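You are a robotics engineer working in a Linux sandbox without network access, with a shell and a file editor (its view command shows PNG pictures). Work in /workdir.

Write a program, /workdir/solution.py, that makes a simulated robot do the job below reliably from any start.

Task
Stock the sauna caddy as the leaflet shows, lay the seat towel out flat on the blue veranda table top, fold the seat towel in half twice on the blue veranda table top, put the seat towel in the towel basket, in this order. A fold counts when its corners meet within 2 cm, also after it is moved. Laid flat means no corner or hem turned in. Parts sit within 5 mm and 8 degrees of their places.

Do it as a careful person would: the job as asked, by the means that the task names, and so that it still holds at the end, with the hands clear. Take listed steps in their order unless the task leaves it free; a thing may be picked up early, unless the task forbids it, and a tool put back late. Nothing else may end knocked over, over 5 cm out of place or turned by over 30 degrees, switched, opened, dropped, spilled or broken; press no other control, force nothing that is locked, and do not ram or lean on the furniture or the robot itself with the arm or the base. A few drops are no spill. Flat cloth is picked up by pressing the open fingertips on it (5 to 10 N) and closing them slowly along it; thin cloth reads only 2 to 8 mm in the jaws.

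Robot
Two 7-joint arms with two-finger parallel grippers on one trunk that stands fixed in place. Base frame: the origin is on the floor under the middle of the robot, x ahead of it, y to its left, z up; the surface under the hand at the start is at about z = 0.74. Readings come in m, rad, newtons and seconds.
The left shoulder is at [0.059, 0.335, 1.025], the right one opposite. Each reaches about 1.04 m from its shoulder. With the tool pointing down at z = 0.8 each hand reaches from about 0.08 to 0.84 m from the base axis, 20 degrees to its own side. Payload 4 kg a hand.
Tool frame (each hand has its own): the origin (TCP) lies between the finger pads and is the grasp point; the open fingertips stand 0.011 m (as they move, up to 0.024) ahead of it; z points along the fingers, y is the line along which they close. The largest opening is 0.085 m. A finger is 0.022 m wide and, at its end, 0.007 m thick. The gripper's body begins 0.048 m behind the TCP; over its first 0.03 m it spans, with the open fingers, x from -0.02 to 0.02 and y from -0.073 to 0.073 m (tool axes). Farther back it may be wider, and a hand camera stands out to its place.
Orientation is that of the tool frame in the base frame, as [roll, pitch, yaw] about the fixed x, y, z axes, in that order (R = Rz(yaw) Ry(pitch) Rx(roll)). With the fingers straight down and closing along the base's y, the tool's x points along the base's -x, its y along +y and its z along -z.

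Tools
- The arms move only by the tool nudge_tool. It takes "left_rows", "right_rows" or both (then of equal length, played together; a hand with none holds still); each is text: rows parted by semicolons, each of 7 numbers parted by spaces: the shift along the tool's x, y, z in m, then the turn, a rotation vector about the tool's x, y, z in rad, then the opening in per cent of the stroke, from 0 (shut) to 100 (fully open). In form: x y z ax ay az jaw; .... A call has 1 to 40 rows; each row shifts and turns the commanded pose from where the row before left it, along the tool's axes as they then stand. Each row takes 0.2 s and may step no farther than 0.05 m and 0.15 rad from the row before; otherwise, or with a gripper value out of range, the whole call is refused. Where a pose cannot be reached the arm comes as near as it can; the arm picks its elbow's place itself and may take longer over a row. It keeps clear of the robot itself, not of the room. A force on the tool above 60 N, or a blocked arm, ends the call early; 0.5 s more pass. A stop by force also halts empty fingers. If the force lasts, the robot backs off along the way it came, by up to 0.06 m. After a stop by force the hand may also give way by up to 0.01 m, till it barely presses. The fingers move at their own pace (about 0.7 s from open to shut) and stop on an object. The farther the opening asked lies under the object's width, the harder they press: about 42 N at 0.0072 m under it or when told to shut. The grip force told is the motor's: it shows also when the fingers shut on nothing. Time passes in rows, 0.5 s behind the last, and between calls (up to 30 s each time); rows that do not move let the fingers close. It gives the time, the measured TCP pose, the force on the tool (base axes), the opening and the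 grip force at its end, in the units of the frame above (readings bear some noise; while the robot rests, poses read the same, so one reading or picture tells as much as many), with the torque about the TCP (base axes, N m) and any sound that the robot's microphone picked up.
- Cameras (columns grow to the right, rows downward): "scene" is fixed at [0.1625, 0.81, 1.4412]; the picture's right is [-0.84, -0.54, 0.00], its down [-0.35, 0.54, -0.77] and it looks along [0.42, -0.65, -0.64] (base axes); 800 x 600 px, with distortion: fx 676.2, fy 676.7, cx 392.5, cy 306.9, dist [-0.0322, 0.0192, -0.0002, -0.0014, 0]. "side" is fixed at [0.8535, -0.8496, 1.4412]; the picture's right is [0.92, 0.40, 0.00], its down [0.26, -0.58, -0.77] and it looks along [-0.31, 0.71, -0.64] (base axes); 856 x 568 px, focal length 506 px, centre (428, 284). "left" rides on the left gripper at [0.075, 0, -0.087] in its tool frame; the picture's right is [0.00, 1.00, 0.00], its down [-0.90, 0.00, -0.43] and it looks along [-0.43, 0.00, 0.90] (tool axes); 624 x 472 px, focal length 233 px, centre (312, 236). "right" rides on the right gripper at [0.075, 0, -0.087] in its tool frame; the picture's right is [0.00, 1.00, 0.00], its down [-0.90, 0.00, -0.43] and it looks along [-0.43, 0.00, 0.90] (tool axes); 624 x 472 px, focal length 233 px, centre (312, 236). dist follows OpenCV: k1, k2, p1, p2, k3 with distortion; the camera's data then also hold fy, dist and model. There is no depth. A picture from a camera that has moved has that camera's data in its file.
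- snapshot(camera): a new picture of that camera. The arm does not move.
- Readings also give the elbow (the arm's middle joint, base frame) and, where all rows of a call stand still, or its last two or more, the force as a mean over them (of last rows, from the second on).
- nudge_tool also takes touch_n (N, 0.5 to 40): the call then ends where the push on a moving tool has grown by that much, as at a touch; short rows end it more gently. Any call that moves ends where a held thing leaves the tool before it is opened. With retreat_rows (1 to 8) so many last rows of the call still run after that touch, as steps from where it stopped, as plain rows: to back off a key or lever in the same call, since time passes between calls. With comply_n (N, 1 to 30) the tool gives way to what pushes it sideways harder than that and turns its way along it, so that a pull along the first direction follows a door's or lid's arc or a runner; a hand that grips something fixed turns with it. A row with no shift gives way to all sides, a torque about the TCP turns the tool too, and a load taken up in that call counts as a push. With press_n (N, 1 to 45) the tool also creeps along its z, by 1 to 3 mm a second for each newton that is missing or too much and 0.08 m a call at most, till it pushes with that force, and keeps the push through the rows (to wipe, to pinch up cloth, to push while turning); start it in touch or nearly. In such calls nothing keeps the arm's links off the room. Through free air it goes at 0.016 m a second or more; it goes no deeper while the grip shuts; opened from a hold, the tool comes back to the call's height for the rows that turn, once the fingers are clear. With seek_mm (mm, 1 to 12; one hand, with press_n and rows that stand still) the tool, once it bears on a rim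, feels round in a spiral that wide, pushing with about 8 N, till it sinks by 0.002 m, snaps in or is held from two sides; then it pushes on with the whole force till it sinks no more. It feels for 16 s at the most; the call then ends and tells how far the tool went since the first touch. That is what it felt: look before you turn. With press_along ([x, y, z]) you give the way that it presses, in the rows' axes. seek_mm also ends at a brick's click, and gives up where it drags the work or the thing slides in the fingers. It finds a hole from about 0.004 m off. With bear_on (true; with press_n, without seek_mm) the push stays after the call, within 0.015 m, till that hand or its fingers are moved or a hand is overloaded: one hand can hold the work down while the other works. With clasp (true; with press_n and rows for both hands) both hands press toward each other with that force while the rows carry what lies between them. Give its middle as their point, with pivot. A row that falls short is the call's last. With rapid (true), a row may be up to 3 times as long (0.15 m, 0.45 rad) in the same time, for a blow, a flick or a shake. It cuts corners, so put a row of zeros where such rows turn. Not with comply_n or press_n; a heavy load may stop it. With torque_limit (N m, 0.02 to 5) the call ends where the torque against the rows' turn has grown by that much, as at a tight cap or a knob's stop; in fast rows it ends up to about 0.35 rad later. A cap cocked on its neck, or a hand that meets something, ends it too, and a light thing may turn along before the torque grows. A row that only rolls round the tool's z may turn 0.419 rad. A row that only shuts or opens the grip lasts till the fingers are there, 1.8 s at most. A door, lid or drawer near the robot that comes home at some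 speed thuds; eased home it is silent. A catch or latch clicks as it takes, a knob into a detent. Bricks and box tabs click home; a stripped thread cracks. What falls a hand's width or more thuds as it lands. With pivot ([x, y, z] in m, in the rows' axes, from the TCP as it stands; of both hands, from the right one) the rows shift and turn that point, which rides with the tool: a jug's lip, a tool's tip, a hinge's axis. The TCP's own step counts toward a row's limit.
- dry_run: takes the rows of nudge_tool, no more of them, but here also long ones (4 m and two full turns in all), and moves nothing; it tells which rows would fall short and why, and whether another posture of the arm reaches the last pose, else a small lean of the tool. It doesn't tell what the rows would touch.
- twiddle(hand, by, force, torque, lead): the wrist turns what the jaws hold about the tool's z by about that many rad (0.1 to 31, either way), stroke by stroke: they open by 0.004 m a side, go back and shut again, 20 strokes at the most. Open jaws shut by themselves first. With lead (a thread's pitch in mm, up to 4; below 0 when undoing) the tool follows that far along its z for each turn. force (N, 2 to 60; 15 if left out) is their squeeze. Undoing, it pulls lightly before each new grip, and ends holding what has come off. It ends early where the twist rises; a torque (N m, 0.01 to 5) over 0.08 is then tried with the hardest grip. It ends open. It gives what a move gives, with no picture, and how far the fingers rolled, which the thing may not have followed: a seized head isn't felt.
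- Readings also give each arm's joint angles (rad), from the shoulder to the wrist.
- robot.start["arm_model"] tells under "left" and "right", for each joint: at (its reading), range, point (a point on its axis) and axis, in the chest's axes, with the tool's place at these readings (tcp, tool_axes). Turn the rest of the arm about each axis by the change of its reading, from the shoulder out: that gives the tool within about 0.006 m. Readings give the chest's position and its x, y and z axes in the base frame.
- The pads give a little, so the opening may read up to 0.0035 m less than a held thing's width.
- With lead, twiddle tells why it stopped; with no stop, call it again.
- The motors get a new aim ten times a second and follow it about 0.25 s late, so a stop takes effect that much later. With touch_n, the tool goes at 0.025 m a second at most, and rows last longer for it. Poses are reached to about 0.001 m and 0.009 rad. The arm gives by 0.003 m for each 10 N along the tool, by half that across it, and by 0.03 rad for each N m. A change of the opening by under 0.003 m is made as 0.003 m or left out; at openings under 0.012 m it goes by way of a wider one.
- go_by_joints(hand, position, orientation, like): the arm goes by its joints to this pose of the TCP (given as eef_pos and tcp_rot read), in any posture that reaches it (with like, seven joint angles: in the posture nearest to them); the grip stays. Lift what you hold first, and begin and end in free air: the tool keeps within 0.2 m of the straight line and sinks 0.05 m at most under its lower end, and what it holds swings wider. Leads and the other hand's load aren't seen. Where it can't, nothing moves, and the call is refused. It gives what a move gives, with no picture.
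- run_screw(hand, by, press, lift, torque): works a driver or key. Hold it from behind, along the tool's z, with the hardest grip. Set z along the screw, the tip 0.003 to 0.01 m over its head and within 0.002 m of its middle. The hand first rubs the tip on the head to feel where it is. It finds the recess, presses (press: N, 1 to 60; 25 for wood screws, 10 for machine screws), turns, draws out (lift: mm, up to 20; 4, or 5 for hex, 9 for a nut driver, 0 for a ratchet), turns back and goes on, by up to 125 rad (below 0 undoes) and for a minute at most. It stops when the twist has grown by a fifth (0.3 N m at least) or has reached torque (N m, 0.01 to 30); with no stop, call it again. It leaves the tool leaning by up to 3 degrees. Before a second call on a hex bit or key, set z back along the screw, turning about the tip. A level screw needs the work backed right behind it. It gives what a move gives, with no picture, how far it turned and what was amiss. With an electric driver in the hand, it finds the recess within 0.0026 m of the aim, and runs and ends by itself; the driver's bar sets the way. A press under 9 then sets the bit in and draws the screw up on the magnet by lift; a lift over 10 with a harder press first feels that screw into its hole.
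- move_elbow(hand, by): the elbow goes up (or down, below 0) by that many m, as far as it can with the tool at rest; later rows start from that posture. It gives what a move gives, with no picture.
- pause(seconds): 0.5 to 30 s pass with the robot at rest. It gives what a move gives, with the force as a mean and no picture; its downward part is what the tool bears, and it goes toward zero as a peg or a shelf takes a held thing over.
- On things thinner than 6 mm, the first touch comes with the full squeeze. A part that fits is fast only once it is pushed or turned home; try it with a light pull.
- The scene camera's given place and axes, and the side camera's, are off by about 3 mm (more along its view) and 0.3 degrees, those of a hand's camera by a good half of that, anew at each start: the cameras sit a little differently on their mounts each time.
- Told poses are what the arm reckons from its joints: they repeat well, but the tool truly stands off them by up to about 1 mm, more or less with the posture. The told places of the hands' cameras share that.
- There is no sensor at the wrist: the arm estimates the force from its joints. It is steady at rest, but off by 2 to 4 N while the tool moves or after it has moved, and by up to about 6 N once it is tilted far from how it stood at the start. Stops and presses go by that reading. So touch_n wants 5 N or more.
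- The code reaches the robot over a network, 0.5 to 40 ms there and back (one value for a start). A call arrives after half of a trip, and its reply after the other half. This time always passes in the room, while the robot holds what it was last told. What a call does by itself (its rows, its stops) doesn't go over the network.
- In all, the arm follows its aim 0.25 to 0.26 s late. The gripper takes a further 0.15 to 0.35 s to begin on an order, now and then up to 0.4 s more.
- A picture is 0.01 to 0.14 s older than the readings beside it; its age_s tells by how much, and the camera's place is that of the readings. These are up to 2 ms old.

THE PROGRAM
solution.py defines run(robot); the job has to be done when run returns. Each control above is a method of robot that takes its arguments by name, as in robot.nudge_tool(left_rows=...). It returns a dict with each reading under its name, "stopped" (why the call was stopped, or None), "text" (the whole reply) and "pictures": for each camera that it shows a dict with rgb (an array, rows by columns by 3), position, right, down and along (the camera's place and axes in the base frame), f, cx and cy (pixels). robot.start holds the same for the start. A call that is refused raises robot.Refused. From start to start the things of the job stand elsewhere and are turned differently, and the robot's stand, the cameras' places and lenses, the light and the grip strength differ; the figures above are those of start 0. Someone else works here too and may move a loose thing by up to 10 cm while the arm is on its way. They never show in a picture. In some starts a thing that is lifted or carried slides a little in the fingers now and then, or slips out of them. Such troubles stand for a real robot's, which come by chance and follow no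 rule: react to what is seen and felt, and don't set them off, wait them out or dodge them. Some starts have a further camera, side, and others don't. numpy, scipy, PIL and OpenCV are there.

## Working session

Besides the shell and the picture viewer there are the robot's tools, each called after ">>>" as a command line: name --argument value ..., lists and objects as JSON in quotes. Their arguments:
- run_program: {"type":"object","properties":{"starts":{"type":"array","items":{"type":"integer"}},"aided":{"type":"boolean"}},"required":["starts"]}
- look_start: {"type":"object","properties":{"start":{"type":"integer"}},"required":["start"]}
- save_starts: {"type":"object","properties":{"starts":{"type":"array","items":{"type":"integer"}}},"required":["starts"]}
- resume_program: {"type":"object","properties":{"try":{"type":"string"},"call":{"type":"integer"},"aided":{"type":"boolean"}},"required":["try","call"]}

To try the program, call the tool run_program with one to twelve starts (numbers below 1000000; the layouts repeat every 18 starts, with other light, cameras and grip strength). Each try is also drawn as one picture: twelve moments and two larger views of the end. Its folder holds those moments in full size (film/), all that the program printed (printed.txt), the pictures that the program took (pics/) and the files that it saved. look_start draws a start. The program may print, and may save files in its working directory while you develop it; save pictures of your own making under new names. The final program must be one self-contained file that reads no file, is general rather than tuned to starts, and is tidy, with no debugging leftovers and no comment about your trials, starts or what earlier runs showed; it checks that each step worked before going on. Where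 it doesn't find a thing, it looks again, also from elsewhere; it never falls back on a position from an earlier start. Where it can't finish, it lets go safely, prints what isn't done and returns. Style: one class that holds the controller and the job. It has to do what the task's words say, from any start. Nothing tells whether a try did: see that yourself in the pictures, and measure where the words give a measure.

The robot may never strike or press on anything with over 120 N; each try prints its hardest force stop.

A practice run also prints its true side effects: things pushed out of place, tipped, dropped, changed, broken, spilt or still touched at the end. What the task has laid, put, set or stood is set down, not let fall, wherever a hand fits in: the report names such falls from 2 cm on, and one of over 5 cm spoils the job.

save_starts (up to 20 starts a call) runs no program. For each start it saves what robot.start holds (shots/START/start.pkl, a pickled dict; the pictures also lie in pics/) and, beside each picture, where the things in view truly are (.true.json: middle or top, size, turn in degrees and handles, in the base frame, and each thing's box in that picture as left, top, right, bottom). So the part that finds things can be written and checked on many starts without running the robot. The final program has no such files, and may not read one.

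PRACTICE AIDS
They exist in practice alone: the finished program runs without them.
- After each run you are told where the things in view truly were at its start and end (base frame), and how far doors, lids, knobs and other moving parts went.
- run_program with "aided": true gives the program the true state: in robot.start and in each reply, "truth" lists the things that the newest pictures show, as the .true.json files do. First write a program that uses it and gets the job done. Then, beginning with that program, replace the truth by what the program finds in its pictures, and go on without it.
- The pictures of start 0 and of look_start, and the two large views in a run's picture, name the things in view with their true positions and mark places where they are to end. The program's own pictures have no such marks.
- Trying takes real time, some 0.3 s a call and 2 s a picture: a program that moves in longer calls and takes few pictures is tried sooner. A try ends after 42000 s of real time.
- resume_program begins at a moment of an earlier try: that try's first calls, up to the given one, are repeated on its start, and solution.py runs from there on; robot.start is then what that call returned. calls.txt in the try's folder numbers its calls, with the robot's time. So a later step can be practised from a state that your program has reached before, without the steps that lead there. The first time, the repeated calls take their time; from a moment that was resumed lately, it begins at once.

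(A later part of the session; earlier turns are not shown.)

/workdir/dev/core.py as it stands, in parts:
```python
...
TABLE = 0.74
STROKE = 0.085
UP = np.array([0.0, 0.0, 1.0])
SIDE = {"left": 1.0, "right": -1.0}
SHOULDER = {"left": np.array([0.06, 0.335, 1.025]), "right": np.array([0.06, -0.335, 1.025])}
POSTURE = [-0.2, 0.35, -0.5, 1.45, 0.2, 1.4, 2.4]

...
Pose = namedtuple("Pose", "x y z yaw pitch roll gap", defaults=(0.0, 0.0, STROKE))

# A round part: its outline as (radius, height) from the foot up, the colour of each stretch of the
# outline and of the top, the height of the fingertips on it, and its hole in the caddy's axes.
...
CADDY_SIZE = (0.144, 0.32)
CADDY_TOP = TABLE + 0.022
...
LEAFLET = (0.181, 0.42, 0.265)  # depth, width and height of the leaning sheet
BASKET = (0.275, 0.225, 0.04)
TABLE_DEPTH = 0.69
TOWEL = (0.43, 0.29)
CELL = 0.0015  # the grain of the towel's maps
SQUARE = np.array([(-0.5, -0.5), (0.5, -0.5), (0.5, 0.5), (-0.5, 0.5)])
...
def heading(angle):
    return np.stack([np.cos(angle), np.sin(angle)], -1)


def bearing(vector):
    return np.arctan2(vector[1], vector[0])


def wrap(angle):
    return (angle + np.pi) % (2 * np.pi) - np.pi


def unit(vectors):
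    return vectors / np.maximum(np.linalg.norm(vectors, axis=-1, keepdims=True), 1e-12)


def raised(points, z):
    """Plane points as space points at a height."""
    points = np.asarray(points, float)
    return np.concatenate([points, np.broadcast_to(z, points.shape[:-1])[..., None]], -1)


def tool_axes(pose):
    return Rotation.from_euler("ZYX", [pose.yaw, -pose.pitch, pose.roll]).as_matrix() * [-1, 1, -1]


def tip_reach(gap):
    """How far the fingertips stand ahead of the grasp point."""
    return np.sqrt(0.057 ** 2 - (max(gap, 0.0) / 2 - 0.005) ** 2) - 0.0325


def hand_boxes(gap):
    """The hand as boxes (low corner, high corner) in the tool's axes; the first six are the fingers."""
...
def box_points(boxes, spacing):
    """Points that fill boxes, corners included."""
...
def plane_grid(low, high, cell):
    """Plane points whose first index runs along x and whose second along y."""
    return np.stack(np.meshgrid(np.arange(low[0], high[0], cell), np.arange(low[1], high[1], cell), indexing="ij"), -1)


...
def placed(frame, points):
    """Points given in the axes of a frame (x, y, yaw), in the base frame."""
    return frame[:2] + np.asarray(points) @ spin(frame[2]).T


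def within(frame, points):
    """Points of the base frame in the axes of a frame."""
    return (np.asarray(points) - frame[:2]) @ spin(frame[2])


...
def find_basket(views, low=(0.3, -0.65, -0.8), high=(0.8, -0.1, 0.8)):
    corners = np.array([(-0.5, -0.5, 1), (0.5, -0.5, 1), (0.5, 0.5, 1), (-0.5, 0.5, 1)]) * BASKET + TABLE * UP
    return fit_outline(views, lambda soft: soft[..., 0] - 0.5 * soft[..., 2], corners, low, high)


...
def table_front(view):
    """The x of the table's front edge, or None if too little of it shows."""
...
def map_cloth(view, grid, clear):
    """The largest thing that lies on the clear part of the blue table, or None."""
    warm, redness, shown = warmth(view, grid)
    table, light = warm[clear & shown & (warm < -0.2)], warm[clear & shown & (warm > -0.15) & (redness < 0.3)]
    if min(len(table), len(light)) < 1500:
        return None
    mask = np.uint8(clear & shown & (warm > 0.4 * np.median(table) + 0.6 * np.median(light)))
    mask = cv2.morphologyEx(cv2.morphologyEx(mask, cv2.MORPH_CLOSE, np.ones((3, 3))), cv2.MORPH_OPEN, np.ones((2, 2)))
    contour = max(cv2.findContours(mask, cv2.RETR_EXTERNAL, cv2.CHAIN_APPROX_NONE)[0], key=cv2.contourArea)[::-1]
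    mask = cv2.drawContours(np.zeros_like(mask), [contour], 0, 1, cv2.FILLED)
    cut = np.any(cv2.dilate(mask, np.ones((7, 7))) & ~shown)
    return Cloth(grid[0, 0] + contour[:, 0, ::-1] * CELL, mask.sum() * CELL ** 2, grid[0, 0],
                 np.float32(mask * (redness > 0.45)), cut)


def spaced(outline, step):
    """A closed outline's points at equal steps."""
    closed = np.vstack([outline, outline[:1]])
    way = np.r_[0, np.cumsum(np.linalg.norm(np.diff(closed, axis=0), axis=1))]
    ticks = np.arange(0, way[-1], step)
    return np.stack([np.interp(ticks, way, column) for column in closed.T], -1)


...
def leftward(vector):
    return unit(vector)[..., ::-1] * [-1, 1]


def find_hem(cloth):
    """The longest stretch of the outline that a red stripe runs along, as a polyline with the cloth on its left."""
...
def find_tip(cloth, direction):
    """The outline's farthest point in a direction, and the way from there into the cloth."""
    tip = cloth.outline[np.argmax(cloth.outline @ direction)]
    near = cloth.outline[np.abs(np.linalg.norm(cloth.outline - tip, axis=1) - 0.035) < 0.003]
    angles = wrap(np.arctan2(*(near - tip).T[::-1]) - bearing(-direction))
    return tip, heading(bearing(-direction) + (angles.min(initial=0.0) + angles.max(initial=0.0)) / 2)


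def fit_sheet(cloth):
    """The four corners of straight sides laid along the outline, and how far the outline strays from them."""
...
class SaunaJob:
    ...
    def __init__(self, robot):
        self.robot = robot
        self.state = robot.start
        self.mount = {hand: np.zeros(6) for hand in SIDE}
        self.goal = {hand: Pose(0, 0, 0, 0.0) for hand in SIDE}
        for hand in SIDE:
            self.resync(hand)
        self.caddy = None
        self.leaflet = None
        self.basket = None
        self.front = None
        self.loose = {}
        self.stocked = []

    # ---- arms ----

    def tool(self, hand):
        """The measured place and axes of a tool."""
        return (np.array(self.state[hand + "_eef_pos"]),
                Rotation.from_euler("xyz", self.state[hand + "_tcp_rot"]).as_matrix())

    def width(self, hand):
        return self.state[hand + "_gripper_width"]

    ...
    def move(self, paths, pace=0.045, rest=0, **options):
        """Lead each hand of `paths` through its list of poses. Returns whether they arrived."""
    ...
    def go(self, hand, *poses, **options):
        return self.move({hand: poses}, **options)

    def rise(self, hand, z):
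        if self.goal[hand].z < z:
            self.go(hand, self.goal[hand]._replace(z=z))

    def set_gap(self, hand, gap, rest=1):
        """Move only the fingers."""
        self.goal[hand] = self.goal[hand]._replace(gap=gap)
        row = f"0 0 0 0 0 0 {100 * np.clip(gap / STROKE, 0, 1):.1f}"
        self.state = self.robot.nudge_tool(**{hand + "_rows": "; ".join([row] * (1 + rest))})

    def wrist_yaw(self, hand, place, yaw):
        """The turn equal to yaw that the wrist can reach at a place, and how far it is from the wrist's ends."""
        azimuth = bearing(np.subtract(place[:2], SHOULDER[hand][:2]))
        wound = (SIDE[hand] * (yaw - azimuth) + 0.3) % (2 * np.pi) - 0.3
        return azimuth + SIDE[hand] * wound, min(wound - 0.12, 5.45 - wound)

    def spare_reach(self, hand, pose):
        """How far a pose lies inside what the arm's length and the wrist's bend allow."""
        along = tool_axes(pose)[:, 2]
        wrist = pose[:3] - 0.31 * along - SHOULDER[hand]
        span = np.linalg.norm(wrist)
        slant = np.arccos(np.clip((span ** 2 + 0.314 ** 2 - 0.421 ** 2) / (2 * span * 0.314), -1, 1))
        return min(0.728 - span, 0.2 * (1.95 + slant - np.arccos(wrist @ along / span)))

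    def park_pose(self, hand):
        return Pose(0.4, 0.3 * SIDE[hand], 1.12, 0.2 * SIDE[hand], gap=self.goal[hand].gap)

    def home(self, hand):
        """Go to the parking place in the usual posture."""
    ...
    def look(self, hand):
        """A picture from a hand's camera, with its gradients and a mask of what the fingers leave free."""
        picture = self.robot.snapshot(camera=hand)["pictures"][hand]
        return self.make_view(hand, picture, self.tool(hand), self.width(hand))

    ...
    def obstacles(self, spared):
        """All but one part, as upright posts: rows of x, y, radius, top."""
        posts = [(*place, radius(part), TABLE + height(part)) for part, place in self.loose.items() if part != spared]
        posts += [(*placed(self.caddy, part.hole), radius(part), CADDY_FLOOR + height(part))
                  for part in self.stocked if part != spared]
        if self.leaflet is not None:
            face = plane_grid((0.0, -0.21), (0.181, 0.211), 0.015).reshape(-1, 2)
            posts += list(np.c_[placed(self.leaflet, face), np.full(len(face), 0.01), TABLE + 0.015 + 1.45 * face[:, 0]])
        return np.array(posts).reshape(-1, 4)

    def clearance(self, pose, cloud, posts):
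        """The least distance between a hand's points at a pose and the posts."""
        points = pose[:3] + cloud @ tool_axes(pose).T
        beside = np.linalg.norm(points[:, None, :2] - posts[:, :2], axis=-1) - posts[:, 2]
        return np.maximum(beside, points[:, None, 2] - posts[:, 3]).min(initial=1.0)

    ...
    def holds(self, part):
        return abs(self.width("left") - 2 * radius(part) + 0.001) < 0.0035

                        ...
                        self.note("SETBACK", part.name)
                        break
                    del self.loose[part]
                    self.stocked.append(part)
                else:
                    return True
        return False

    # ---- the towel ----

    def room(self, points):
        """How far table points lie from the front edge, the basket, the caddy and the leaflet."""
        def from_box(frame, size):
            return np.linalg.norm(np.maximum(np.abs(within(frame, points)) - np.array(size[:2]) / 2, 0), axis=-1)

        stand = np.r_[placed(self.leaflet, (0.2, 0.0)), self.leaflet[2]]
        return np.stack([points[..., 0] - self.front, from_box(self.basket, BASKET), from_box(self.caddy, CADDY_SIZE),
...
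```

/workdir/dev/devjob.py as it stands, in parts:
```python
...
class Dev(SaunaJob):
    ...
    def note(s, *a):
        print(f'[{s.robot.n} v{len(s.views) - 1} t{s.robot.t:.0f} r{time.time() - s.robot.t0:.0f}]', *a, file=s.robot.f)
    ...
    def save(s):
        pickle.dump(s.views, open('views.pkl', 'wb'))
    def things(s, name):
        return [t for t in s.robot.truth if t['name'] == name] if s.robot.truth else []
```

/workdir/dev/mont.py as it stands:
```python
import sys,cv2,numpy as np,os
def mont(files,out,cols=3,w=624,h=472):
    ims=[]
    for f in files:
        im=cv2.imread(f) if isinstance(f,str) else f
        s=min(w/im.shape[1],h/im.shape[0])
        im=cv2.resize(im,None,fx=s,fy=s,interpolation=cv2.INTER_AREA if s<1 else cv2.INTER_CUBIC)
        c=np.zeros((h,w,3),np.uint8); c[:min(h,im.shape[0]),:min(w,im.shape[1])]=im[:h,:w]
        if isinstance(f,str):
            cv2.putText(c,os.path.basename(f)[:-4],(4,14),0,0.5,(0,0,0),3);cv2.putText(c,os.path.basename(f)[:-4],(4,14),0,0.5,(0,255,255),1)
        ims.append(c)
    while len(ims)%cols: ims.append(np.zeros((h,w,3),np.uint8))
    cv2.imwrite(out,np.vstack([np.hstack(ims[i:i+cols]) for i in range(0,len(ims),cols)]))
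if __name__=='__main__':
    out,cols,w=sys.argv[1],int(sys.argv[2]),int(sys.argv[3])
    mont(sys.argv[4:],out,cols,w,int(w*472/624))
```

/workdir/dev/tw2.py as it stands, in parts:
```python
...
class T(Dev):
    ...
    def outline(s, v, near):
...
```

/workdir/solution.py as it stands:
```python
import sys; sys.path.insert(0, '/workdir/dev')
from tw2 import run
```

View /workdir/v/a.png

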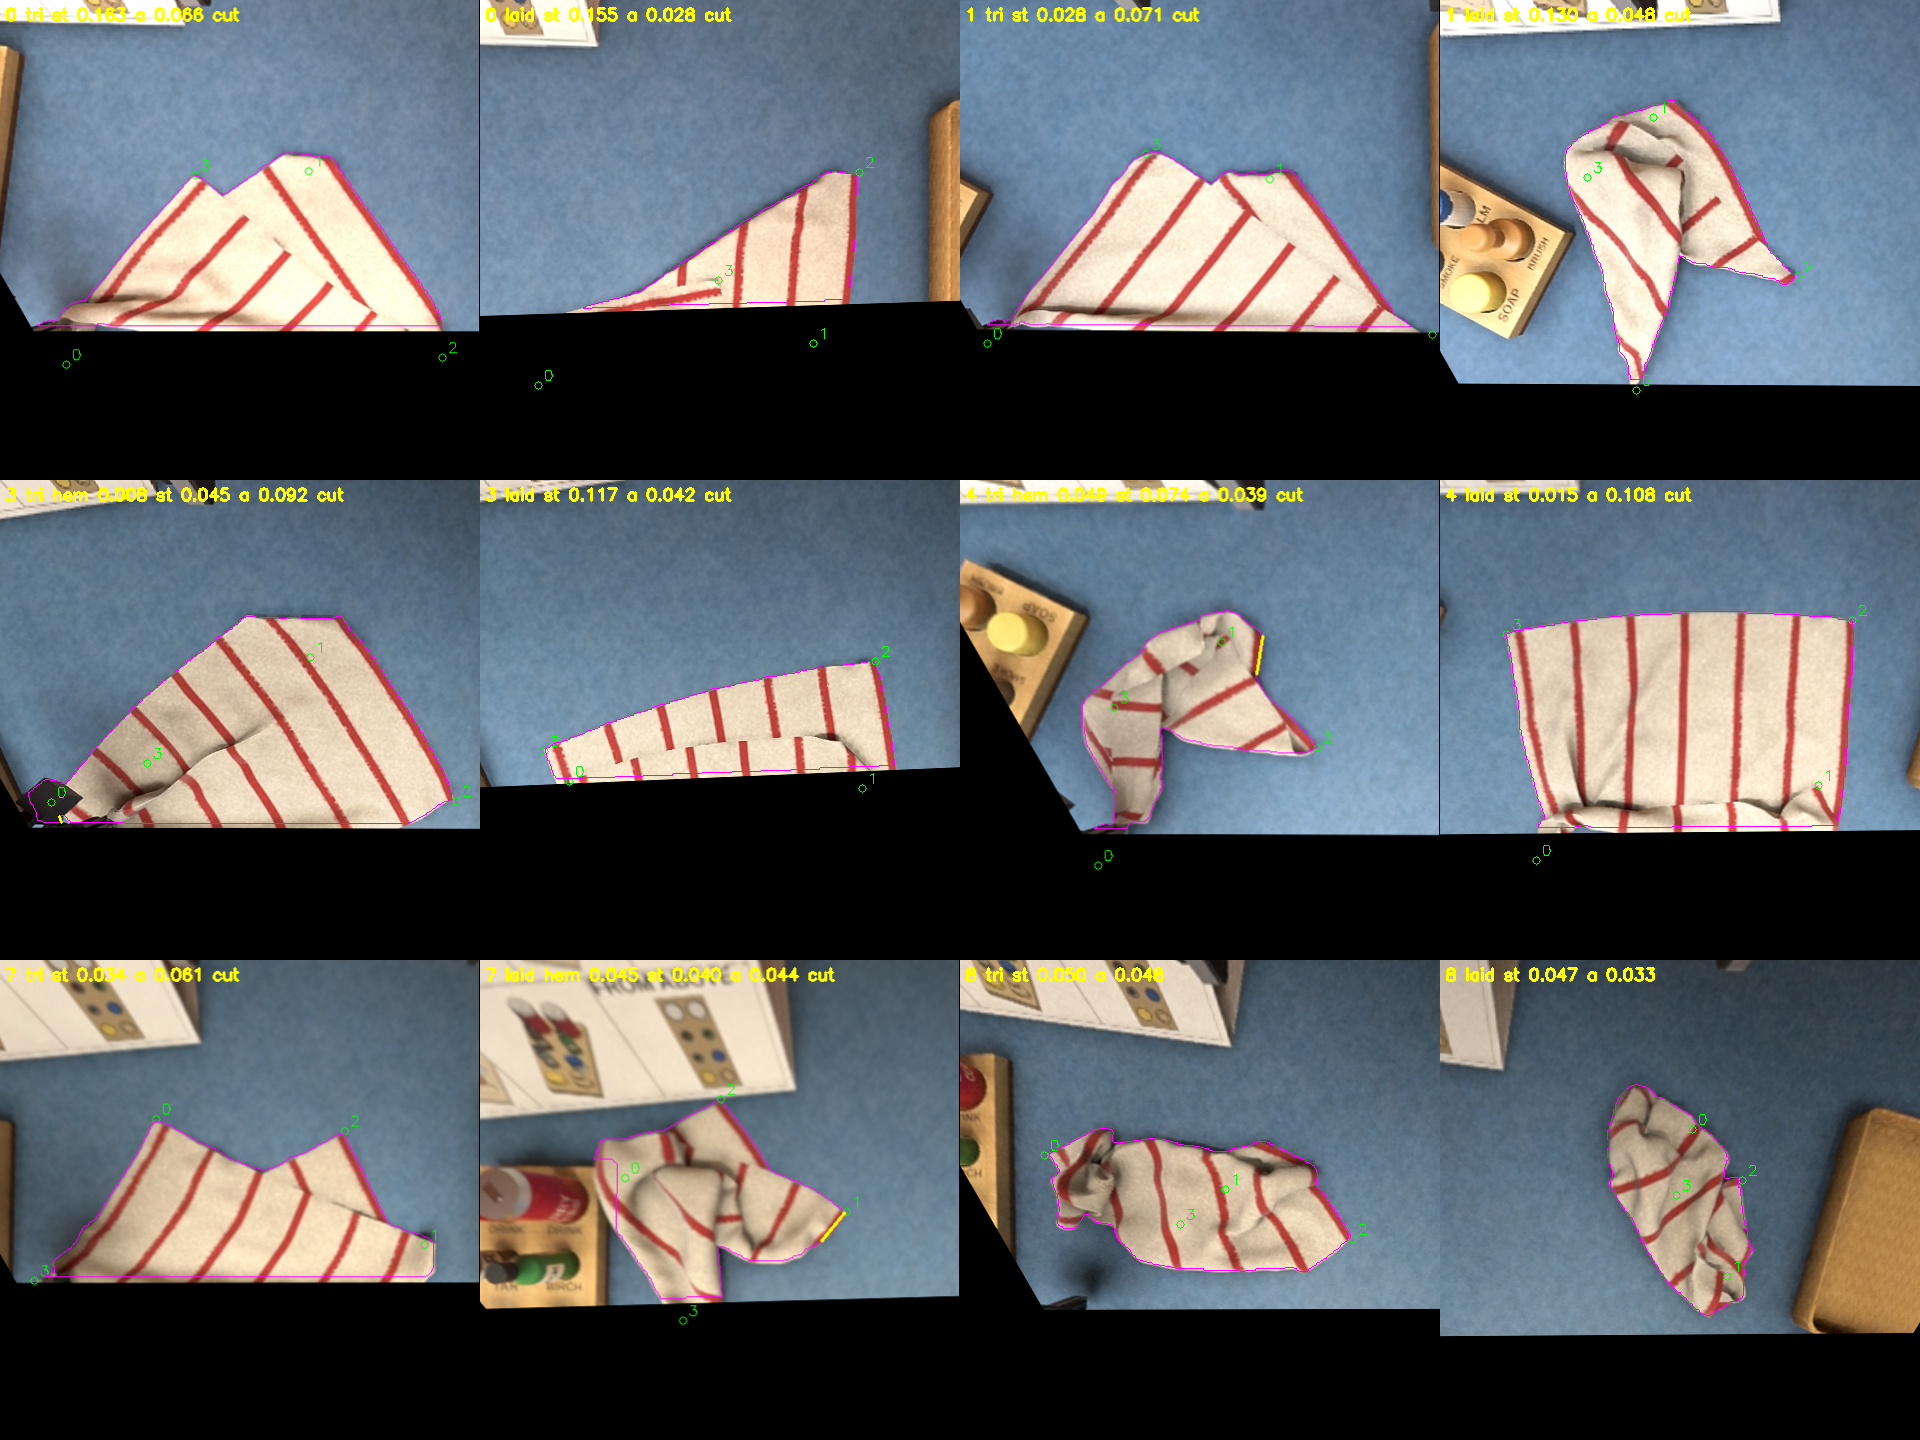

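```bash
cd /workdir; python3 - <<'E'
p='/workdir/dev/core.py'; s=open(p).read()
s=s.replace("key=cv2.contourArea)[::-1]","key=cv2.contourArea)")
s=s.replace('''# A round part:''','''# Where both hands hold the towel: their middle, the fingertips' height over the table, the direction
# from the right hand to the left one, and their distance.
Hold = namedtuple("Hold", "x y lift angle span")

# A round part:''')
s=s.replace('''SIDE = {"left": 1.0, "right": -1.0}
''','''SIDE = {"left": 1.0, "right": -1.0}
OTHER = {"left": "right", "right": "left"}
''')
s=s.replace('''        self.front = None
''','''        self.front = None
        self.site = None
        self.hold = None
        self.twist = {}
''')
s=s.replace('''        return np.array(posts).reshape(-1, 4)
''','''        if self.basket is not None:
            posts += [(*place, 0.005, TABLE + BASKET[2]) for place in spaced(placed(self.basket, SQUARE * BASKET[:2]), 0.01)]
            posts += [(*place, 0.003, CADDY_TOP) for place in spaced(placed(self.caddy, SQUARE * CADDY_SIZE), 0.01)]
        return np.array(posts).reshape(-1, 4)
''')
a=s.index("    # ---- the towel ----")
s=s[:a]+'''    # ---- seeing the towel ----

    def room(self, points):
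        """How far table points lie from the front edge, the basket, the caddy and the leaflet."""
        def from_box(frame, size):
            return np.linalg.norm(np.maximum(np.abs(within(frame, points)) - np.array(size[:2]) / 2, 0), axis=-1)

        stand = np.r_[placed(self.leaflet, (0.2, 0.0)), self.leaflet[2]]
        return np.stack([points[..., 0] - self.front, from_box(self.basket, BASKET), from_box(self.caddy, CADDY_SIZE),
                         from_box(stand, (0.4, LEAFLET[1]))], -1)

    def look_down(self, hand, place, z):
        """A picture of the table round a place."""
        yaw = SIDE[hand] * max(0.0, SIDE[hand] * bearing(place - SHOULDER[hand][:2]) + 0.25)
        self.go(hand, self.leaning(hand, place, z - TABLE, yaw, STROKE), rest=2)
        return self.look(hand)

    def find_site(self):
        """Find the basket and the table's edge, and choose where the towel is to lie. Returns whether that worked."""
        for turn in range(4):
            shift = 0.05 * min(turn, 1) * heading(2.4 * turn)
            views = [self.look_down("right", shift + place, 1.12) for place in ((0.36, -0.2), (0.55, -0.3))]
            front, (basket, contrast) = table_front(views[0]), find_basket(views)
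            self.note("front", front, "basket", basket, round(contrast, 2))
            if front is not None and contrast > 0.4:
                self.front, self.basket = front, basket
                sites = plane_grid((0.35, -0.25), (0.65, 0.25), 0.005).reshape(-1, 2)
                spare = self.room(sites[:, None] + spaced(SQUARE * TOWEL[::-1], 0.02)).min(1) - (0.025, 0.06, 0.075, 0.05)
                merit = np.minimum(spare, 0.03).min(1) - 0.08 * np.linalg.norm(sites - (0.48, 0.0), axis=1)
                self.site = sites[np.argmax(merit)]
                self.note("site", self.site, spare[np.argmax(merit)])
                self.park("right")
                return True
        return False

    def map_towel(self, view):
        grid = plane_grid((self.front, self.basket[1] - 0.1), (self.front + TABLE_DEPTH - 0.05, self.caddy[1] + 0.1), CELL)
        return map_cloth(view, grid, np.all(self.room(grid) > (0.005, 0.008, 0.008, 0.008), axis=-1))

    def see_towel(self, place, z=1.13):
        """Look at the towel, from higher up or farther aside until all of it shows."""
        cloth = None
        for turn in range(4):
            cloth = self.map_towel(self.look_down("left", place + (0.01, 0.0), min(z + 0.04 * turn, 1.2)))
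            if cloth is None:
                place = self.site + 0.12 * heading(2.4 * turn)
            elif cloth.cut:
                place = (cloth.outline.min(0) + cloth.outline.max(0)) / 2
            else:
                break
        return cloth

    # ---- handling the towel ----

    def leaning(self, hand, place, lift, yaw, gap, level=False):
        """The most upright reachable pose with the fingertips over a place; with level, both equally high."""
        away = heading(bearing(np.subtract(place, SHOULDER[hand][:2])) - yaw)
        ways = [unit(away * (1, 0))] * level + [away]
        for way, lean in ((way, lean) for way in ways for lean in np.arange(0, 0.6 if way[1] == 0 else 1.2, 0.02)):
            ahead, aside = np.sin(lean) * way
            pose = Pose(0, 0, 0, yaw, np.arctan2(ahead, np.cos(lean)), np.arcsin(aside), gap)
            axes = tool_axes(pose)
            tips = raised(place, TABLE + lift + np.abs(axes[2, :2]) @ (0.011, gap / 2 + 0.005))
            pose = Pose(*(tips - tip_reach(gap) * axes[:, 2]), *pose[3:])
            if self.spare_reach(hand, pose) > 0.012:
                break
        return pose

    def fits(self, hand, pose):
        """Whether a hand reaches a pose and has room there."""
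        posts = self.obstacles(None)
        posts = posts[np.linalg.norm(posts[:, :2] - pose[:2], axis=1) < 0.2]
        return (self.spare_reach(hand, pose) > 0.01 and pose.x > self.front + 0.01
                and self.clearance(pose, box_points(hand_boxes(pose.gap), 0.02), posts) > 0.004)

    def park(self, *hands):
        """Take empty hands up and out of the way."""
        self.move({hand: [self.goal[hand]._replace(z=max(self.goal[hand].z, 0.89)), self.park_pose(hand)._replace(gap=STROKE)]
                   for hand in hands})

    def hands_at(self, hold, gap, level=False):
        return {hand: self.leaning(hand, hold[:2] + SIDE[hand] * hold.span / 2 * heading(hold.angle), hold.lift,
                                   hold.angle + self.twist[hand], gap, level) for hand in SIDE}

    def carry(self, *holds, gap=0.0, pace=0.04, **options):
        """Lead both hands together through some holds. Returns whether they arrived."""
        steps = []
        for hold in holds:
            change = np.subtract(hold, self.hold)
            count = int(np.ceil(max((np.linalg.norm(change[:3]) + abs(change[4]) / 2) / pace, abs(change[3]) / 0.1, 1)))
            steps += [self.hands_at(Hold(*(self.hold + change * (k + 1) / count)), gap) for k in range(count)]
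            self.hold = hold
        return self.move({hand: [step[hand] for step in steps] for hand in SIDE}, **options)

    def measure_hold(self):
        """Take the hold from where the shut fingertips are."""
        left, right = (place + tip_reach(0) * axes[:, 2] for place, axes in map(self.tool, SIDE))
        angle = np.pi / 2 + wrap(bearing(left - right) - np.pi / 2)
        self.hold = Hold(*((left + right) / 2 - TABLE * UP), angle, np.linalg.norm(left - right))

    def grips(self, *hands):
        return all(self.width(hand) > 0.0007 for hand in hands)

    def pinch(self, poses):
        """Press the open fingertips on the cloth and close them slowly. Returns whether all hands have cloth."""
        for hand, pose in poses.items():
            self.go(hand, pose._replace(z=pose.z - 0.006), touch_n=6)
            self.note("touch", hand, np.round(pose, 3), round(self.tool(hand)[0][2] - pose.z, 4))
        low = {hand: pose._replace(z=self.tool(hand)[0][2] - self.DEPTH) for hand, pose in poses.items()}
        self.move({hand: [pose._replace(z=pose.z + 0.0003 * (k % 2), gap=pose.gap * (1 - k / 7)) for k in range(8)]
                   for hand, pose in low.items()}, rest=3)
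        self.note("shut", [(self.width(hand), self.state[hand + "_ft_force"]) for hand in poses])
        self.peek(*poses)
        return self.grips(*poses)

    def drop(self, *hands):
        """Open the fingers where they are and leave."""
        self.move({hand: [self.goal[hand]._replace(z=self.goal[hand].z + 0.003, gap=0.035)] for hand in hands}, rest=3)
        self.park(*hands)

    def pinch_tip(self, hand, tip, inward):
        """Pinch the cloth just inside a tip of its outline, and deeper in if that fails."""
        for depth, turn in ((0.025, 0.0), (0.035, np.pi / 2), (0.06, 0.0)):
            place = tip + depth * inward
            yaws = [self.wrist_yaw(hand, place, bearing(inward) + turn + k * np.pi / 2) for k in (1, -1)]
            yaw = min(yaws, key=lambda choice: abs(choice[0] - SIDE[hand] * 1.2) + 10 * (choice[1] < 0.35))[0]
            pose = self.leaning(hand, place, 0.0, yaw, 0.04, level=True)
            if self.fits(hand, pose):
                self.go(hand, pose._replace(z=max(0.89, self.goal[hand].z - 0.1)), pose._replace(z=pose.z + 0.05))
                if self.pinch({hand: pose}):
                    return True
                self.set_gap(hand, 0.04, rest=2)
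                self.rise(hand, 0.89)
        return False

    def pinch_pair(self, left, right, gap, turn=0.0):
        """Pinch two places, closing across the line between them, ready to turn that line by an angle."""
        angle = np.pi / 2 + wrap(bearing(left - right) - np.pi / 2)
        hold = Hold(*(left + right) / 2, 0.0, angle, np.linalg.norm(left - right))
        for hand, place in (("left", left), ("right", right)):
            def slack(twist):
                wound = SIDE[hand] * (angle + np.array([0.0, turn]) + twist - bearing(place - SHOULDER[hand][:2]))
                outward = np.cos(twist) * SIDE[hand] < 0
                return min(wound.min() - 0.15, 5.3 - wound.max(), 0.25) + (0.1 if outward == (hold.span < 0.24) else 0.0)
            self.twist[hand] = max(np.pi * np.arange(-2, 3), key=slack)
        poses = self.hands_at(hold, gap, level=True)
        if not all(self.fits(hand, pose) for hand, pose in poses.items()):
            self.note("no room", np.round(hold, 3))
            return False
        self.park(*SIDE)
        self.hold = Hold(0.45, 0.0, 0.25, np.pi / 2, 0.5)
        ready = self.move({hand: [pose] for hand, pose in self.hands_at(self.hold, gap).items()})
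        ready = ready and self.carry(hold._replace(lift=0.14), gap=gap)
        ready = ready and self.move({hand: [pose._replace(z=pose.z + 0.025)] for hand, pose in poses.items()}, rest=1)
        self.hold = hold
        if ready and self.pinch(poses):
            return True
        self.drop(*SIDE)
        return False

    def lay(self, end, way, length, angle, floor=0.0):
        """Lift the held cloth until it hangs free and draw it down along a way, so that the hands come to an end."""
        top = floor + length + 0.035
        start = end - (length + 0.045) * way
        span = self.hold.span
        over = (self.hold[:2] + start) / 2
        hung = self.carry(self.hold._replace(lift=max(self.hold.lift, 0.04)), Hold(*over, top, self.hold.angle, span),
                          Hold(*start, top, angle, span), rest=4) and self.grips(*SIDE)
        self.note("hung", hung, [self.width(hand) for hand in SIDE])
        self.scene()
        return hung and self.carry(Hold(*(end - 0.03 * way), floor + 0.02, angle, span),
                                   Hold(*end, floor + 0.004, angle, span), pace=0.025)

    def release(self, way):
        """Let the laid cloth go."""
        self.peek(*SIDE)
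        self.carry(self.hold._replace(x=self.hold.x + 0.018 * way[0], y=self.hold.y + 0.018 * way[1]), gap=0.036, rest=3)
        self.carry(self.hold._replace(lift=0.05), gap=0.036)
        self.park(*SIDE)

    def abandon(self):
        """Set down whatever the hands still hold, in the clear."""
        holding = [hand for hand in SIDE if self.goal[hand].gap < 0.01]
        for lift in (0.2, 0.03):
            self.move({hand: [self.leaning(hand, self.site + (0.0, 0.14 * SIDE[hand]), lift, self.goal[hand].yaw, 0.0)]
                       for hand in holding})
        self.drop(*holding)

    def open_heap(self, cloth, turn):
        """Hang the towel from a tip, draw it out, take its tail too, and lay it down stretched between the two."""
        middle = cloth.outline.mean(0)
        tips = [find_tip(cloth, heading(angle)) for angle in np.arange(0, 2 * np.pi, np.pi / 8)]
        tips = [(tip, inward) for tip, inward in tips if np.all(self.room(tip + 0.025 * inward) > (0.02, 0.055, 0.07, 0.05))]
        tips.sort(key=lambda found: -np.linalg.norm(found[0] - middle))
        tip, inward = tips[3 * (turn % 3) % len(tips)] if tips else (middle, unit(self.site - middle))
        hand = "left" if tip[1] > middle[1] else "right"
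        other, way = OTHER[hand], np.array([0.0, SIDE[hand]])
        self.park(*SIDE)
        if not self.pinch_tip(hand, tip, inward):
            return self.park(hand)
        yaw = self.goal[hand].yaw
        self.go(hand, self.leaning(hand, tip, 0.1, yaw, 0.0), self.leaning(hand, self.site - 0.1 * way, 0.53, yaw, 0.0), rest=3)
        self.go(hand, self.leaning(hand, self.site + 0.2 * way, 0.19, yaw, 0.0),
                self.leaning(hand, self.site + 0.24 * way, 0.16, yaw, 0.0), pace=0.035)
        cloth = self.map_towel(self.look_down(other, self.site - 0.13 * way + (0.03, 0.0), 1.02)) if self.grips(hand) else None
        self.tell("kite")
        if cloth is None or not self.pinch_tip(other, *find_tip(cloth, -way)):
            self.park(other)
            return self.abandon()
        self.rise(other, 0.82)
        self.measure_hold()
        self.twist = {hand: self.goal[hand].yaw - self.hold.angle for hand in SIDE}
        self.carry(Hold(self.site[0] + 0.06, self.site[1], 0.3, np.pi / 2, 0.36))
        self.carry(self.hold._replace(span=0.52), touch_n=5)
        self.measure_hold()
        self.note("span", self.hold.span)
        hold = Hold(self.site[0] - 0.13, self.site[1], 0.012, np.pi / 2, self.hold.span - 0.012)
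        narrower = [hold._replace(span=span) for span in np.linspace(hold.span, 0.3, 12)]
        end = next((hold for hold in narrower if all(self.fits(*item) for item in self.hands_at(hold, 0.04).items())), narrower[-1])
        self.carry(hold._replace(x=hold.x + 0.27, lift=0.3), hold._replace(x=hold.x + 0.1, lift=0.13), end, pace=0.03)
        self.drop(*SIDE)

    def lay_by_hem(self, hem):
        """Take a short hem by its ends and lay the towel out behind it. Returns whether the hem was caught."""
        along = unit(hem[-1] - hem[0])
        ends = [hem[0] + 0.014 * unit(hem[1] - hem[0]), hem[-1] + 0.014 * unit(hem[-2] - hem[-1])]
        near, far = sorted((end + self.INSET * leftward(along) for end in ends), key=lambda end: end[0])
        left_far = far[1] - near[1] + 0.3 * (far[1] + near[1]) / 2 > 0
        left, right = (far, near) if left_far else (near, far)
        angle, way = (0.0, np.array([0.0, 1.0])) if left_far else (np.pi, np.array([0.0, -1.0]))
        if not self.pinch_pair(left, right, self.GAP, wrap(angle - bearing(left - right))):
            return False
        if self.lay(self.site + (TOWEL[0] / 2 - 0.02) * way, way, TOWEL[0] - 0.02, angle):
            self.release(way)
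        else:
            self.abandon()
        return True

    def lies_as(self, cloth, size, play):
        """The corners, long side first, if the cloth lies as a rectangle of a size; otherwise None."""
        corners, stray = fit_sheet(cloth)
        sides = np.linalg.norm(np.roll(corners, -1, 0) - corners, axis=1)
        first = int(sides[0] + sides[2] < sides[1] + sides[3])
        misfit = np.roll(sides, -first) - np.tile(size, 2)
        self.note("sheet", np.round(misfit * 1000), "stray", round(stray * 1000, 1), "area", round(cloth.area / np.prod(size), 3))
        return np.roll(corners, -first, 0) if stray < play and np.abs(misfit).max() < 1.5 * play and not cloth.cut else None

    def spread_towel(self):
        """Work the towel until it lies flat. Returns its corners, or None."""
        caught = True
        for turn in range(self.ROUNDS):
            cloth = self.see_towel(self.site)
            self.tell("round")
            if cloth is None:
                continue
            corners = self.lies_as(cloth, TOWEL, 0.008)
            if corners is not None:
                return corners
            hem = find_hem(cloth)
            self.note("hem", None if hem is None else np.round(hem[[0, -1]], 3).tolist())
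            if caught and hem is not None and np.linalg.norm(hem[-1] - hem[0]) > 0.19:
                caught = self.lay_by_hem(hem)
            else:
                caught = True
                self.open_heap(cloth, turn)
        return None


def run(robot):
    pass
'''
open(p,'w').write(s)
E
cat > dev/tw3.py <<'E'
from devjob import *
import os, re
class T(Dev):
    DEPTH=0.002; INSET=0.012; GAP=0.04; ROUNDS=5
    def truth(s):
        return (s.things('seat towel') or [None])[0]
    def tell(s, tag):
        t = s.truth()
        if t: s.note('T', tag, 'open', t['lies_open'], 'top', t['top_z'], t['own_corners'])
    def peek(s, *hands):
        for h in hands: s.look(h)
    def scene(s):
        s.robot.snapshot(camera='scene')
def number():
    m = re.search(r'start(\d+)', os.getcwd()); return int(m.group(1)) if m else 0
E
cat > dev/air.py <<'E'
from tw3 import *
def run(robot):
    j = T(robot)
    try:
        j.home('right'); j.home('left')
        def test(name, twist, *holds):
            j.home('right'); j.home('left'); j.twist = dict(zip(SIDE, twist))
            j.hold = Hold(0.45, 0.0, 0.25, np.pi / 2, 0.5)
            ok = j.move({hand: [pose] for hand, pose in j.hands_at(j.hold, 0.04).items()})
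            for h in holds:
                ok = j.carry(Hold(*h), gap=0.04)
                j.note(name, h, ok, np.round(j.goal['left'][3:6], 2), np.round(j.goal['right'][3:6], 2), j.state['left_elbow'], j.state['right_elbow'], '' if ok else j.state['text'][:330].replace('\n', '|'))
                if not ok: break
            j.scene(); j.park(*SIDE)
        P = np.pi; L = 0.125
        test('hem-', (0, -P), (0.5, -0.2, L, P, 0.26), (0.5, 0.25, 0.45, P, 0.26), (0.5, -0.2, L, P, 0.26))
        test('hem+', (0, -P), (0.5, 0.2, L, 0, 0.26), (0.5, -0.25, 0.45, 0, 0.26), (0.5, 0.2, L, 0, 0.26))
        test('fold1', (0, -P), (0.5, 0.0, L, P, 0.26), (0.5, 0, 0.25, P, 0.26), (0.6, 0, 0.25, P / 2, 0.26), (0.4, 0, L, P / 2, 0.26))
        test('fold2x', (-P, -2 * P), (0.48, 0.0, L, P, 0.19), (0.48, 0.1, 0.2, P, 0.19), (0.48, -0.1, L, P, 0.19), (0.48, -0.35, L, P, 0.19), (0.6, -0.35, L, P, 0.19), (0.6, -0.5, 0.18, P, 0.19))
        test('fold2y', (0, -2 * P), (0.45, 0.0, L, P / 2, 0.19), (0.48, -0.1, 0.2, P, 0.19), (0.48, -0.35, L, P, 0.19), (0.6, -0.35, L, P, 0.19), (0.6, -0.5, 0.18, P, 0.19))
        test('fold2z', (0, -P), (0.45, 0.0, L, P / 2, 0.19), (0.48, -0.1, 0.2, P, 0.19), (0.48, -0.35, L, P, 0.19), (0.6, -0.35, L, P, 0.19), (0.6, -0.5, 0.18, P, 0.19))
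    except Exception:
        j.note(traceback.format_exc())
    finally:
        j.save()
E
printf "import sys; sys.path.insert(0, '/workdir/dev')\nfrom air import run\n" > solution.py; cd dev; python3 -c "import air"
```

```text
(no output)
```

>>> run_program --starts '[0]'

```text
start 0: the program ran to its end; ended at 152 s after 55 calls; force stops 0; side effects: none; picture: runs/010_start0/film.png
truly, at the start (base frame, m): sauna caddy middle [0.624, 0.397, 0.751], turned -97.0 degrees; brown scent bottle middle [0.557, 0.236, 0.785], turned -179.0 degrees; green scent bottle middle [0.739, 0.134, 0.785], turned -42.0 degrees; grey scent bottle middle [0.589, 0.069, 0.785], turned 160.0 degrees; foot balm pot middle [0.453, 0.125, 0.766], turned 87.0 degrees; round yellow soap middle [0.47, -0.024, 0.758], turned 64.0 degrees; round bath brush middle [0.493, 0.202, 0.773], turned 22.0 degrees; berry cordial can middle [0.609, 0.159, 0.786], turned -103.0 degrees; berry cordial can middle [0.716, 0.054, 0.786], turned 119.0 degrees; seat towel middle [0.546, -0.115, 0.759], its own corners [[0.556, -0.01, 0.741], [0.611, -0.158, 0.741], [0.492, -0.231, 0.742], [0.447, -0.064, 0.756]], 27% lying open; blue veranda table top top [0.72, -0.05, 0.74], turned -90.0 degrees; towel basket top [0.595, -0.42, 0.745], turned -90.0 degrees; towel basket middle [0.595, -0.42, 0.76], turned -90.0 degrees
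truly, at the end (base frame, m): sauna caddy middle [0.624, 0.397, 0.751], turned -97.0 degrees; brown scent bottle middle [0.557, 0.236, 0.785], turned -179.0 degrees; green scent bottle middle [0.739, 0.134, 0.785], turned -42.0 degrees; grey scent bottle middle [0.589, 0.069, 0.785], turned 160.0 degrees; foot balm pot middle [0.453, 0.125, 0.766], turned 87.0 degrees; round yellow soap middle [0.47, -0.024, 0.758], turned 64.0 degrees; round bath brush middle [0.493, 0.202, 0.773], turned 22.0 degrees; berry cordial can middle [0.609, 0.159, 0.786], turned -103.0 degrees; berry cordial can middle [0.716, 0.054, 0.786], turned 119.0 degrees; seat towel middle [0.546, -0.115, 0.759], its own corners [[0.556, -0.01, 0.741], [0.611, -0.158, 0.741], [0.492, -0.231, 0.742], [0.447, -0.064, 0.756]], 27% lying open; blue veranda table top top [0.72, -0.05, 0.74], turned -90.0 degrees; towel basket top [0.595, -0.42, 0.745], turned -90.0 degrees; towel basket middle [0.595, -0.42, 0.76], turned -90.0 degrees
```

```bash
cd /workdir; cat runs/010*/log.txt | cut -c1-520
```

```text
[8 v-1 t14 r9] hem- (0.5, -0.2, 0.125, 3.141592653589793, 0.26) True [ 3.14 -0.    0.  ] [0. 0. 0.] [0.241, 0.067, 1.2979] [0.3789, -0.362, 1.2969] 
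[9 v-1 t18 r12] hem- (0.5, 0.25, 0.45, 3.141592653589793, 0.26) True [ 3.14 -0.    0.  ] [0.   0.62 0.54] [0.0739, 0.3319, 1.4449] [0.297, -0.1661, 1.3311] 
[10 v-1 t22 r14] hem- (0.5, -0.2, 0.125, 3.141592653589793, 0.26) True [ 3.14 -0.    0.  ] [0. 0. 0.] [0.2461, 0.072, 1.2998] [0.3792, -0.36, 1.2972] 
[16 v-1 t37 r24] hem+ (0.5, 0.2, 0.125, 0, 0.26) True [ 0.  0. -0.] [-3.14 -0.   -0.  ] [0.3829, 0.3711, 1.2911] [0.2551, -0.073, 1.2961] 
[17 v-1 t40 r26] hem+ (0.5, -0.25, 0.45, 0, 0.26) True [ 0.    0.62 -0.54] [-3.14 -0.   -0.  ] [0.305, 0.165, 1.3251] [0.0742, -0.3328, 1.4451] 
[18 v-1 t44 r29] hem+ (0.5, 0.2, 0.125, 0, 0.26) True [ 0.  0. -0.] [-3.14 -0.   -0.  ] [0.387, 0.3729, 1.2871] [0.255, -0.075, 1.2959] 
[24 v-1 t62 r40] fold1 (0.5, 0.0, 0.125, 3.141592653589793, 0.26) True [ 3.14 -0.    0.  ] [0. 0. 0.] [0.228, 0.2038, 1.3892] [0.4061, -0.2181, 1.237] 
[25 v-1 t63 r41] fold1 (0.5, 0, 0.25, 3.141592653589793, 0.26) True [ 3.14 -0.    0.  ] [0.   0.03 0.02] [0.186, 0.24, 1.4159] [0.3811, -0.208, 1.2681] 
[26 v-1 t68 r44] fold1 (0.6, 0, 0.25, 1.5707963267948966, 0.26) True [ 1.57 -0.   -0.  ] [-1.57 -0.    0.  ] [0.335, 0.2929, 1.341] [0.3288, -0.2861, 1.3461] 
[27 v-1 t70 r46] fold1 (0.4, 0, 0.125, 1.5707963267948966, 0.26) True [ 1.57 -0.   -0.  ] [-1.57 -0.    0.  ] [0.244, 0.3091, 1.403] [0.2361, -0.299, 1.4059] 
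  [33] !! left hand out of reach, approached as far as the arm can: row 1 (row 1: joint 6, 7 at its end (1 is at the shoulder); short by 0.007 m and 0.052 rad)
[33 v-1 t84 r56] fold2x (0.48, 0.0, 0.125, 3.141592653589793, 0.19) False [-1.36  0.01  0.01] [-4.66 -0.01 -0.  ] [0.4, 0.526, 1.178] [0.1789, -0.321, 1.4279] t: 84.5|left_eef_pos: [0.4351, 0.249, 1.0191]|left_tcp_rot: [3.133, 0.011, 1.78]|left_ft_force: [-2.0, -0.1, 0.1]|left_wrist_torque: [-0.11, -0.28, -0.01]|left_gripper_width: 0.0403|left_finger_force: 0.1|left_joint angles: [-0.483, 1.21, -2.147, 1.696, 1.094, 2.042, 3.065]|left_elbow: [0.4, 0.526, 1.178]|left hand out of reach,
[39 v-1 t109 r72] fold2y (0.45, 0.0, 0.125, 1.5707963267948966, 0.19) True [ 1.57 -0.   -0.  ] [-4.71  0.   -0.  ] [0.273, 0.275, 1.383] [0.2552, -0.2518, 1.3889] 
[40 v-1 t112 r75] fold2y (0.48, -0.1, 0.2, 3.141592653589793, 0.19) True [ 3.14 -0.    0.  ] [-3.14 -0.   -0.  ] [0.212, 0.1431, 1.3699] [0.3399, -0.2981, 1.337] 
[41 v-1 t115 r77] fold2y (0.48, -0.35, 0.125, 3.141592653589793, 0.19) True [ 3.14 -0.09  0.18] [-3.14 -0.    0.  ] [0.2283, -0.004, 1.2181] [0.3098, -0.435, 1.3458] 
[42 v-1 t117 r77] fold2y (0.6, -0.35, 0.125, 3.141592653589793, 0.19) True [ 3.14 -0.21  0.32] [-3.14 -0.    0.  ] [0.2741, 0.0189, 1.2099] [0.396, -0.4151, 1.2641] 
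[43 v-1 t118 r78] fold2y (0.6, -0.5, 0.18, 3.141592653589793, 0.19) True [ 3.14 -0.48  0.72] [-3.14 -0.    0.  ] [0.2472, -0.0029, 1.2019] [0.382, -0.4751, 1.2542] 
[49 v-1 t137 r91] fold2z (0.45, 0.0, 0.125, 1.5707963267948966, 0.19) True [ 1.57 -0.   -0.  ] [-1.57 -0.    0.  ] [0.2728, 0.2781, 1.3838] [0.274, -0.278, 1.384] 
[50 v-1 t141 r93] fold2z (0.48, -0.1, 0.2, 3.141592653589793, 0.19) True [ 3.14 -0.    0.  ] [0. 0. 0.] [0.2101, 0.144, 1.371] [0.3561, -0.3201, 1.3231] 
[51 v-1 t143 r94] fold2z (0.48, -0.35, 0.125, 3.141592653589793, 0.19) True [ 3.14 -0.09  0.18] [ 0.  0. -0.] [0.2299, -0.005, 1.214] [0.3129, -0.4699, 1.331] 
[52 v-1 t144 r95] fold2z (0.6, -0.35, 0.125, 3.141592653589793, 0.19) True [ 3.14 -0.21  0.32] [ 0.  0. -0.] [0.2729, 0.0199, 1.2129] [0.3988, -0.4379, 1.249] 
[53 v-1 t146 r97] fold2z (0.6, -0.5, 0.18, 3.141592653589793, 0.19) True [ 3.14 -0.48  0.72] [ 0.  0. -0.] [0.248, -0.0031, 1.2] [0.3839, -0.5271, 1.207] 
```

```bash
cd /workdir; ls runs/010*/pics | head -20; python3 dev/mont.py v/a.png 3 640 runs/010*/film/{06,09,10}_*.png
```

```text
000_left.json
000_left.png
000_right.json
000_right.png
000_scene.json
000_scene.png
000_side.json
000_side.png
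014_scene.json
014_scene.png
025_scene.json
025_scene.png
038_scene.json
038_scene.png
046_scene.json
046_scene.png
060_scene.json
060_scene.png
073_scene.json
073_scene.png
```

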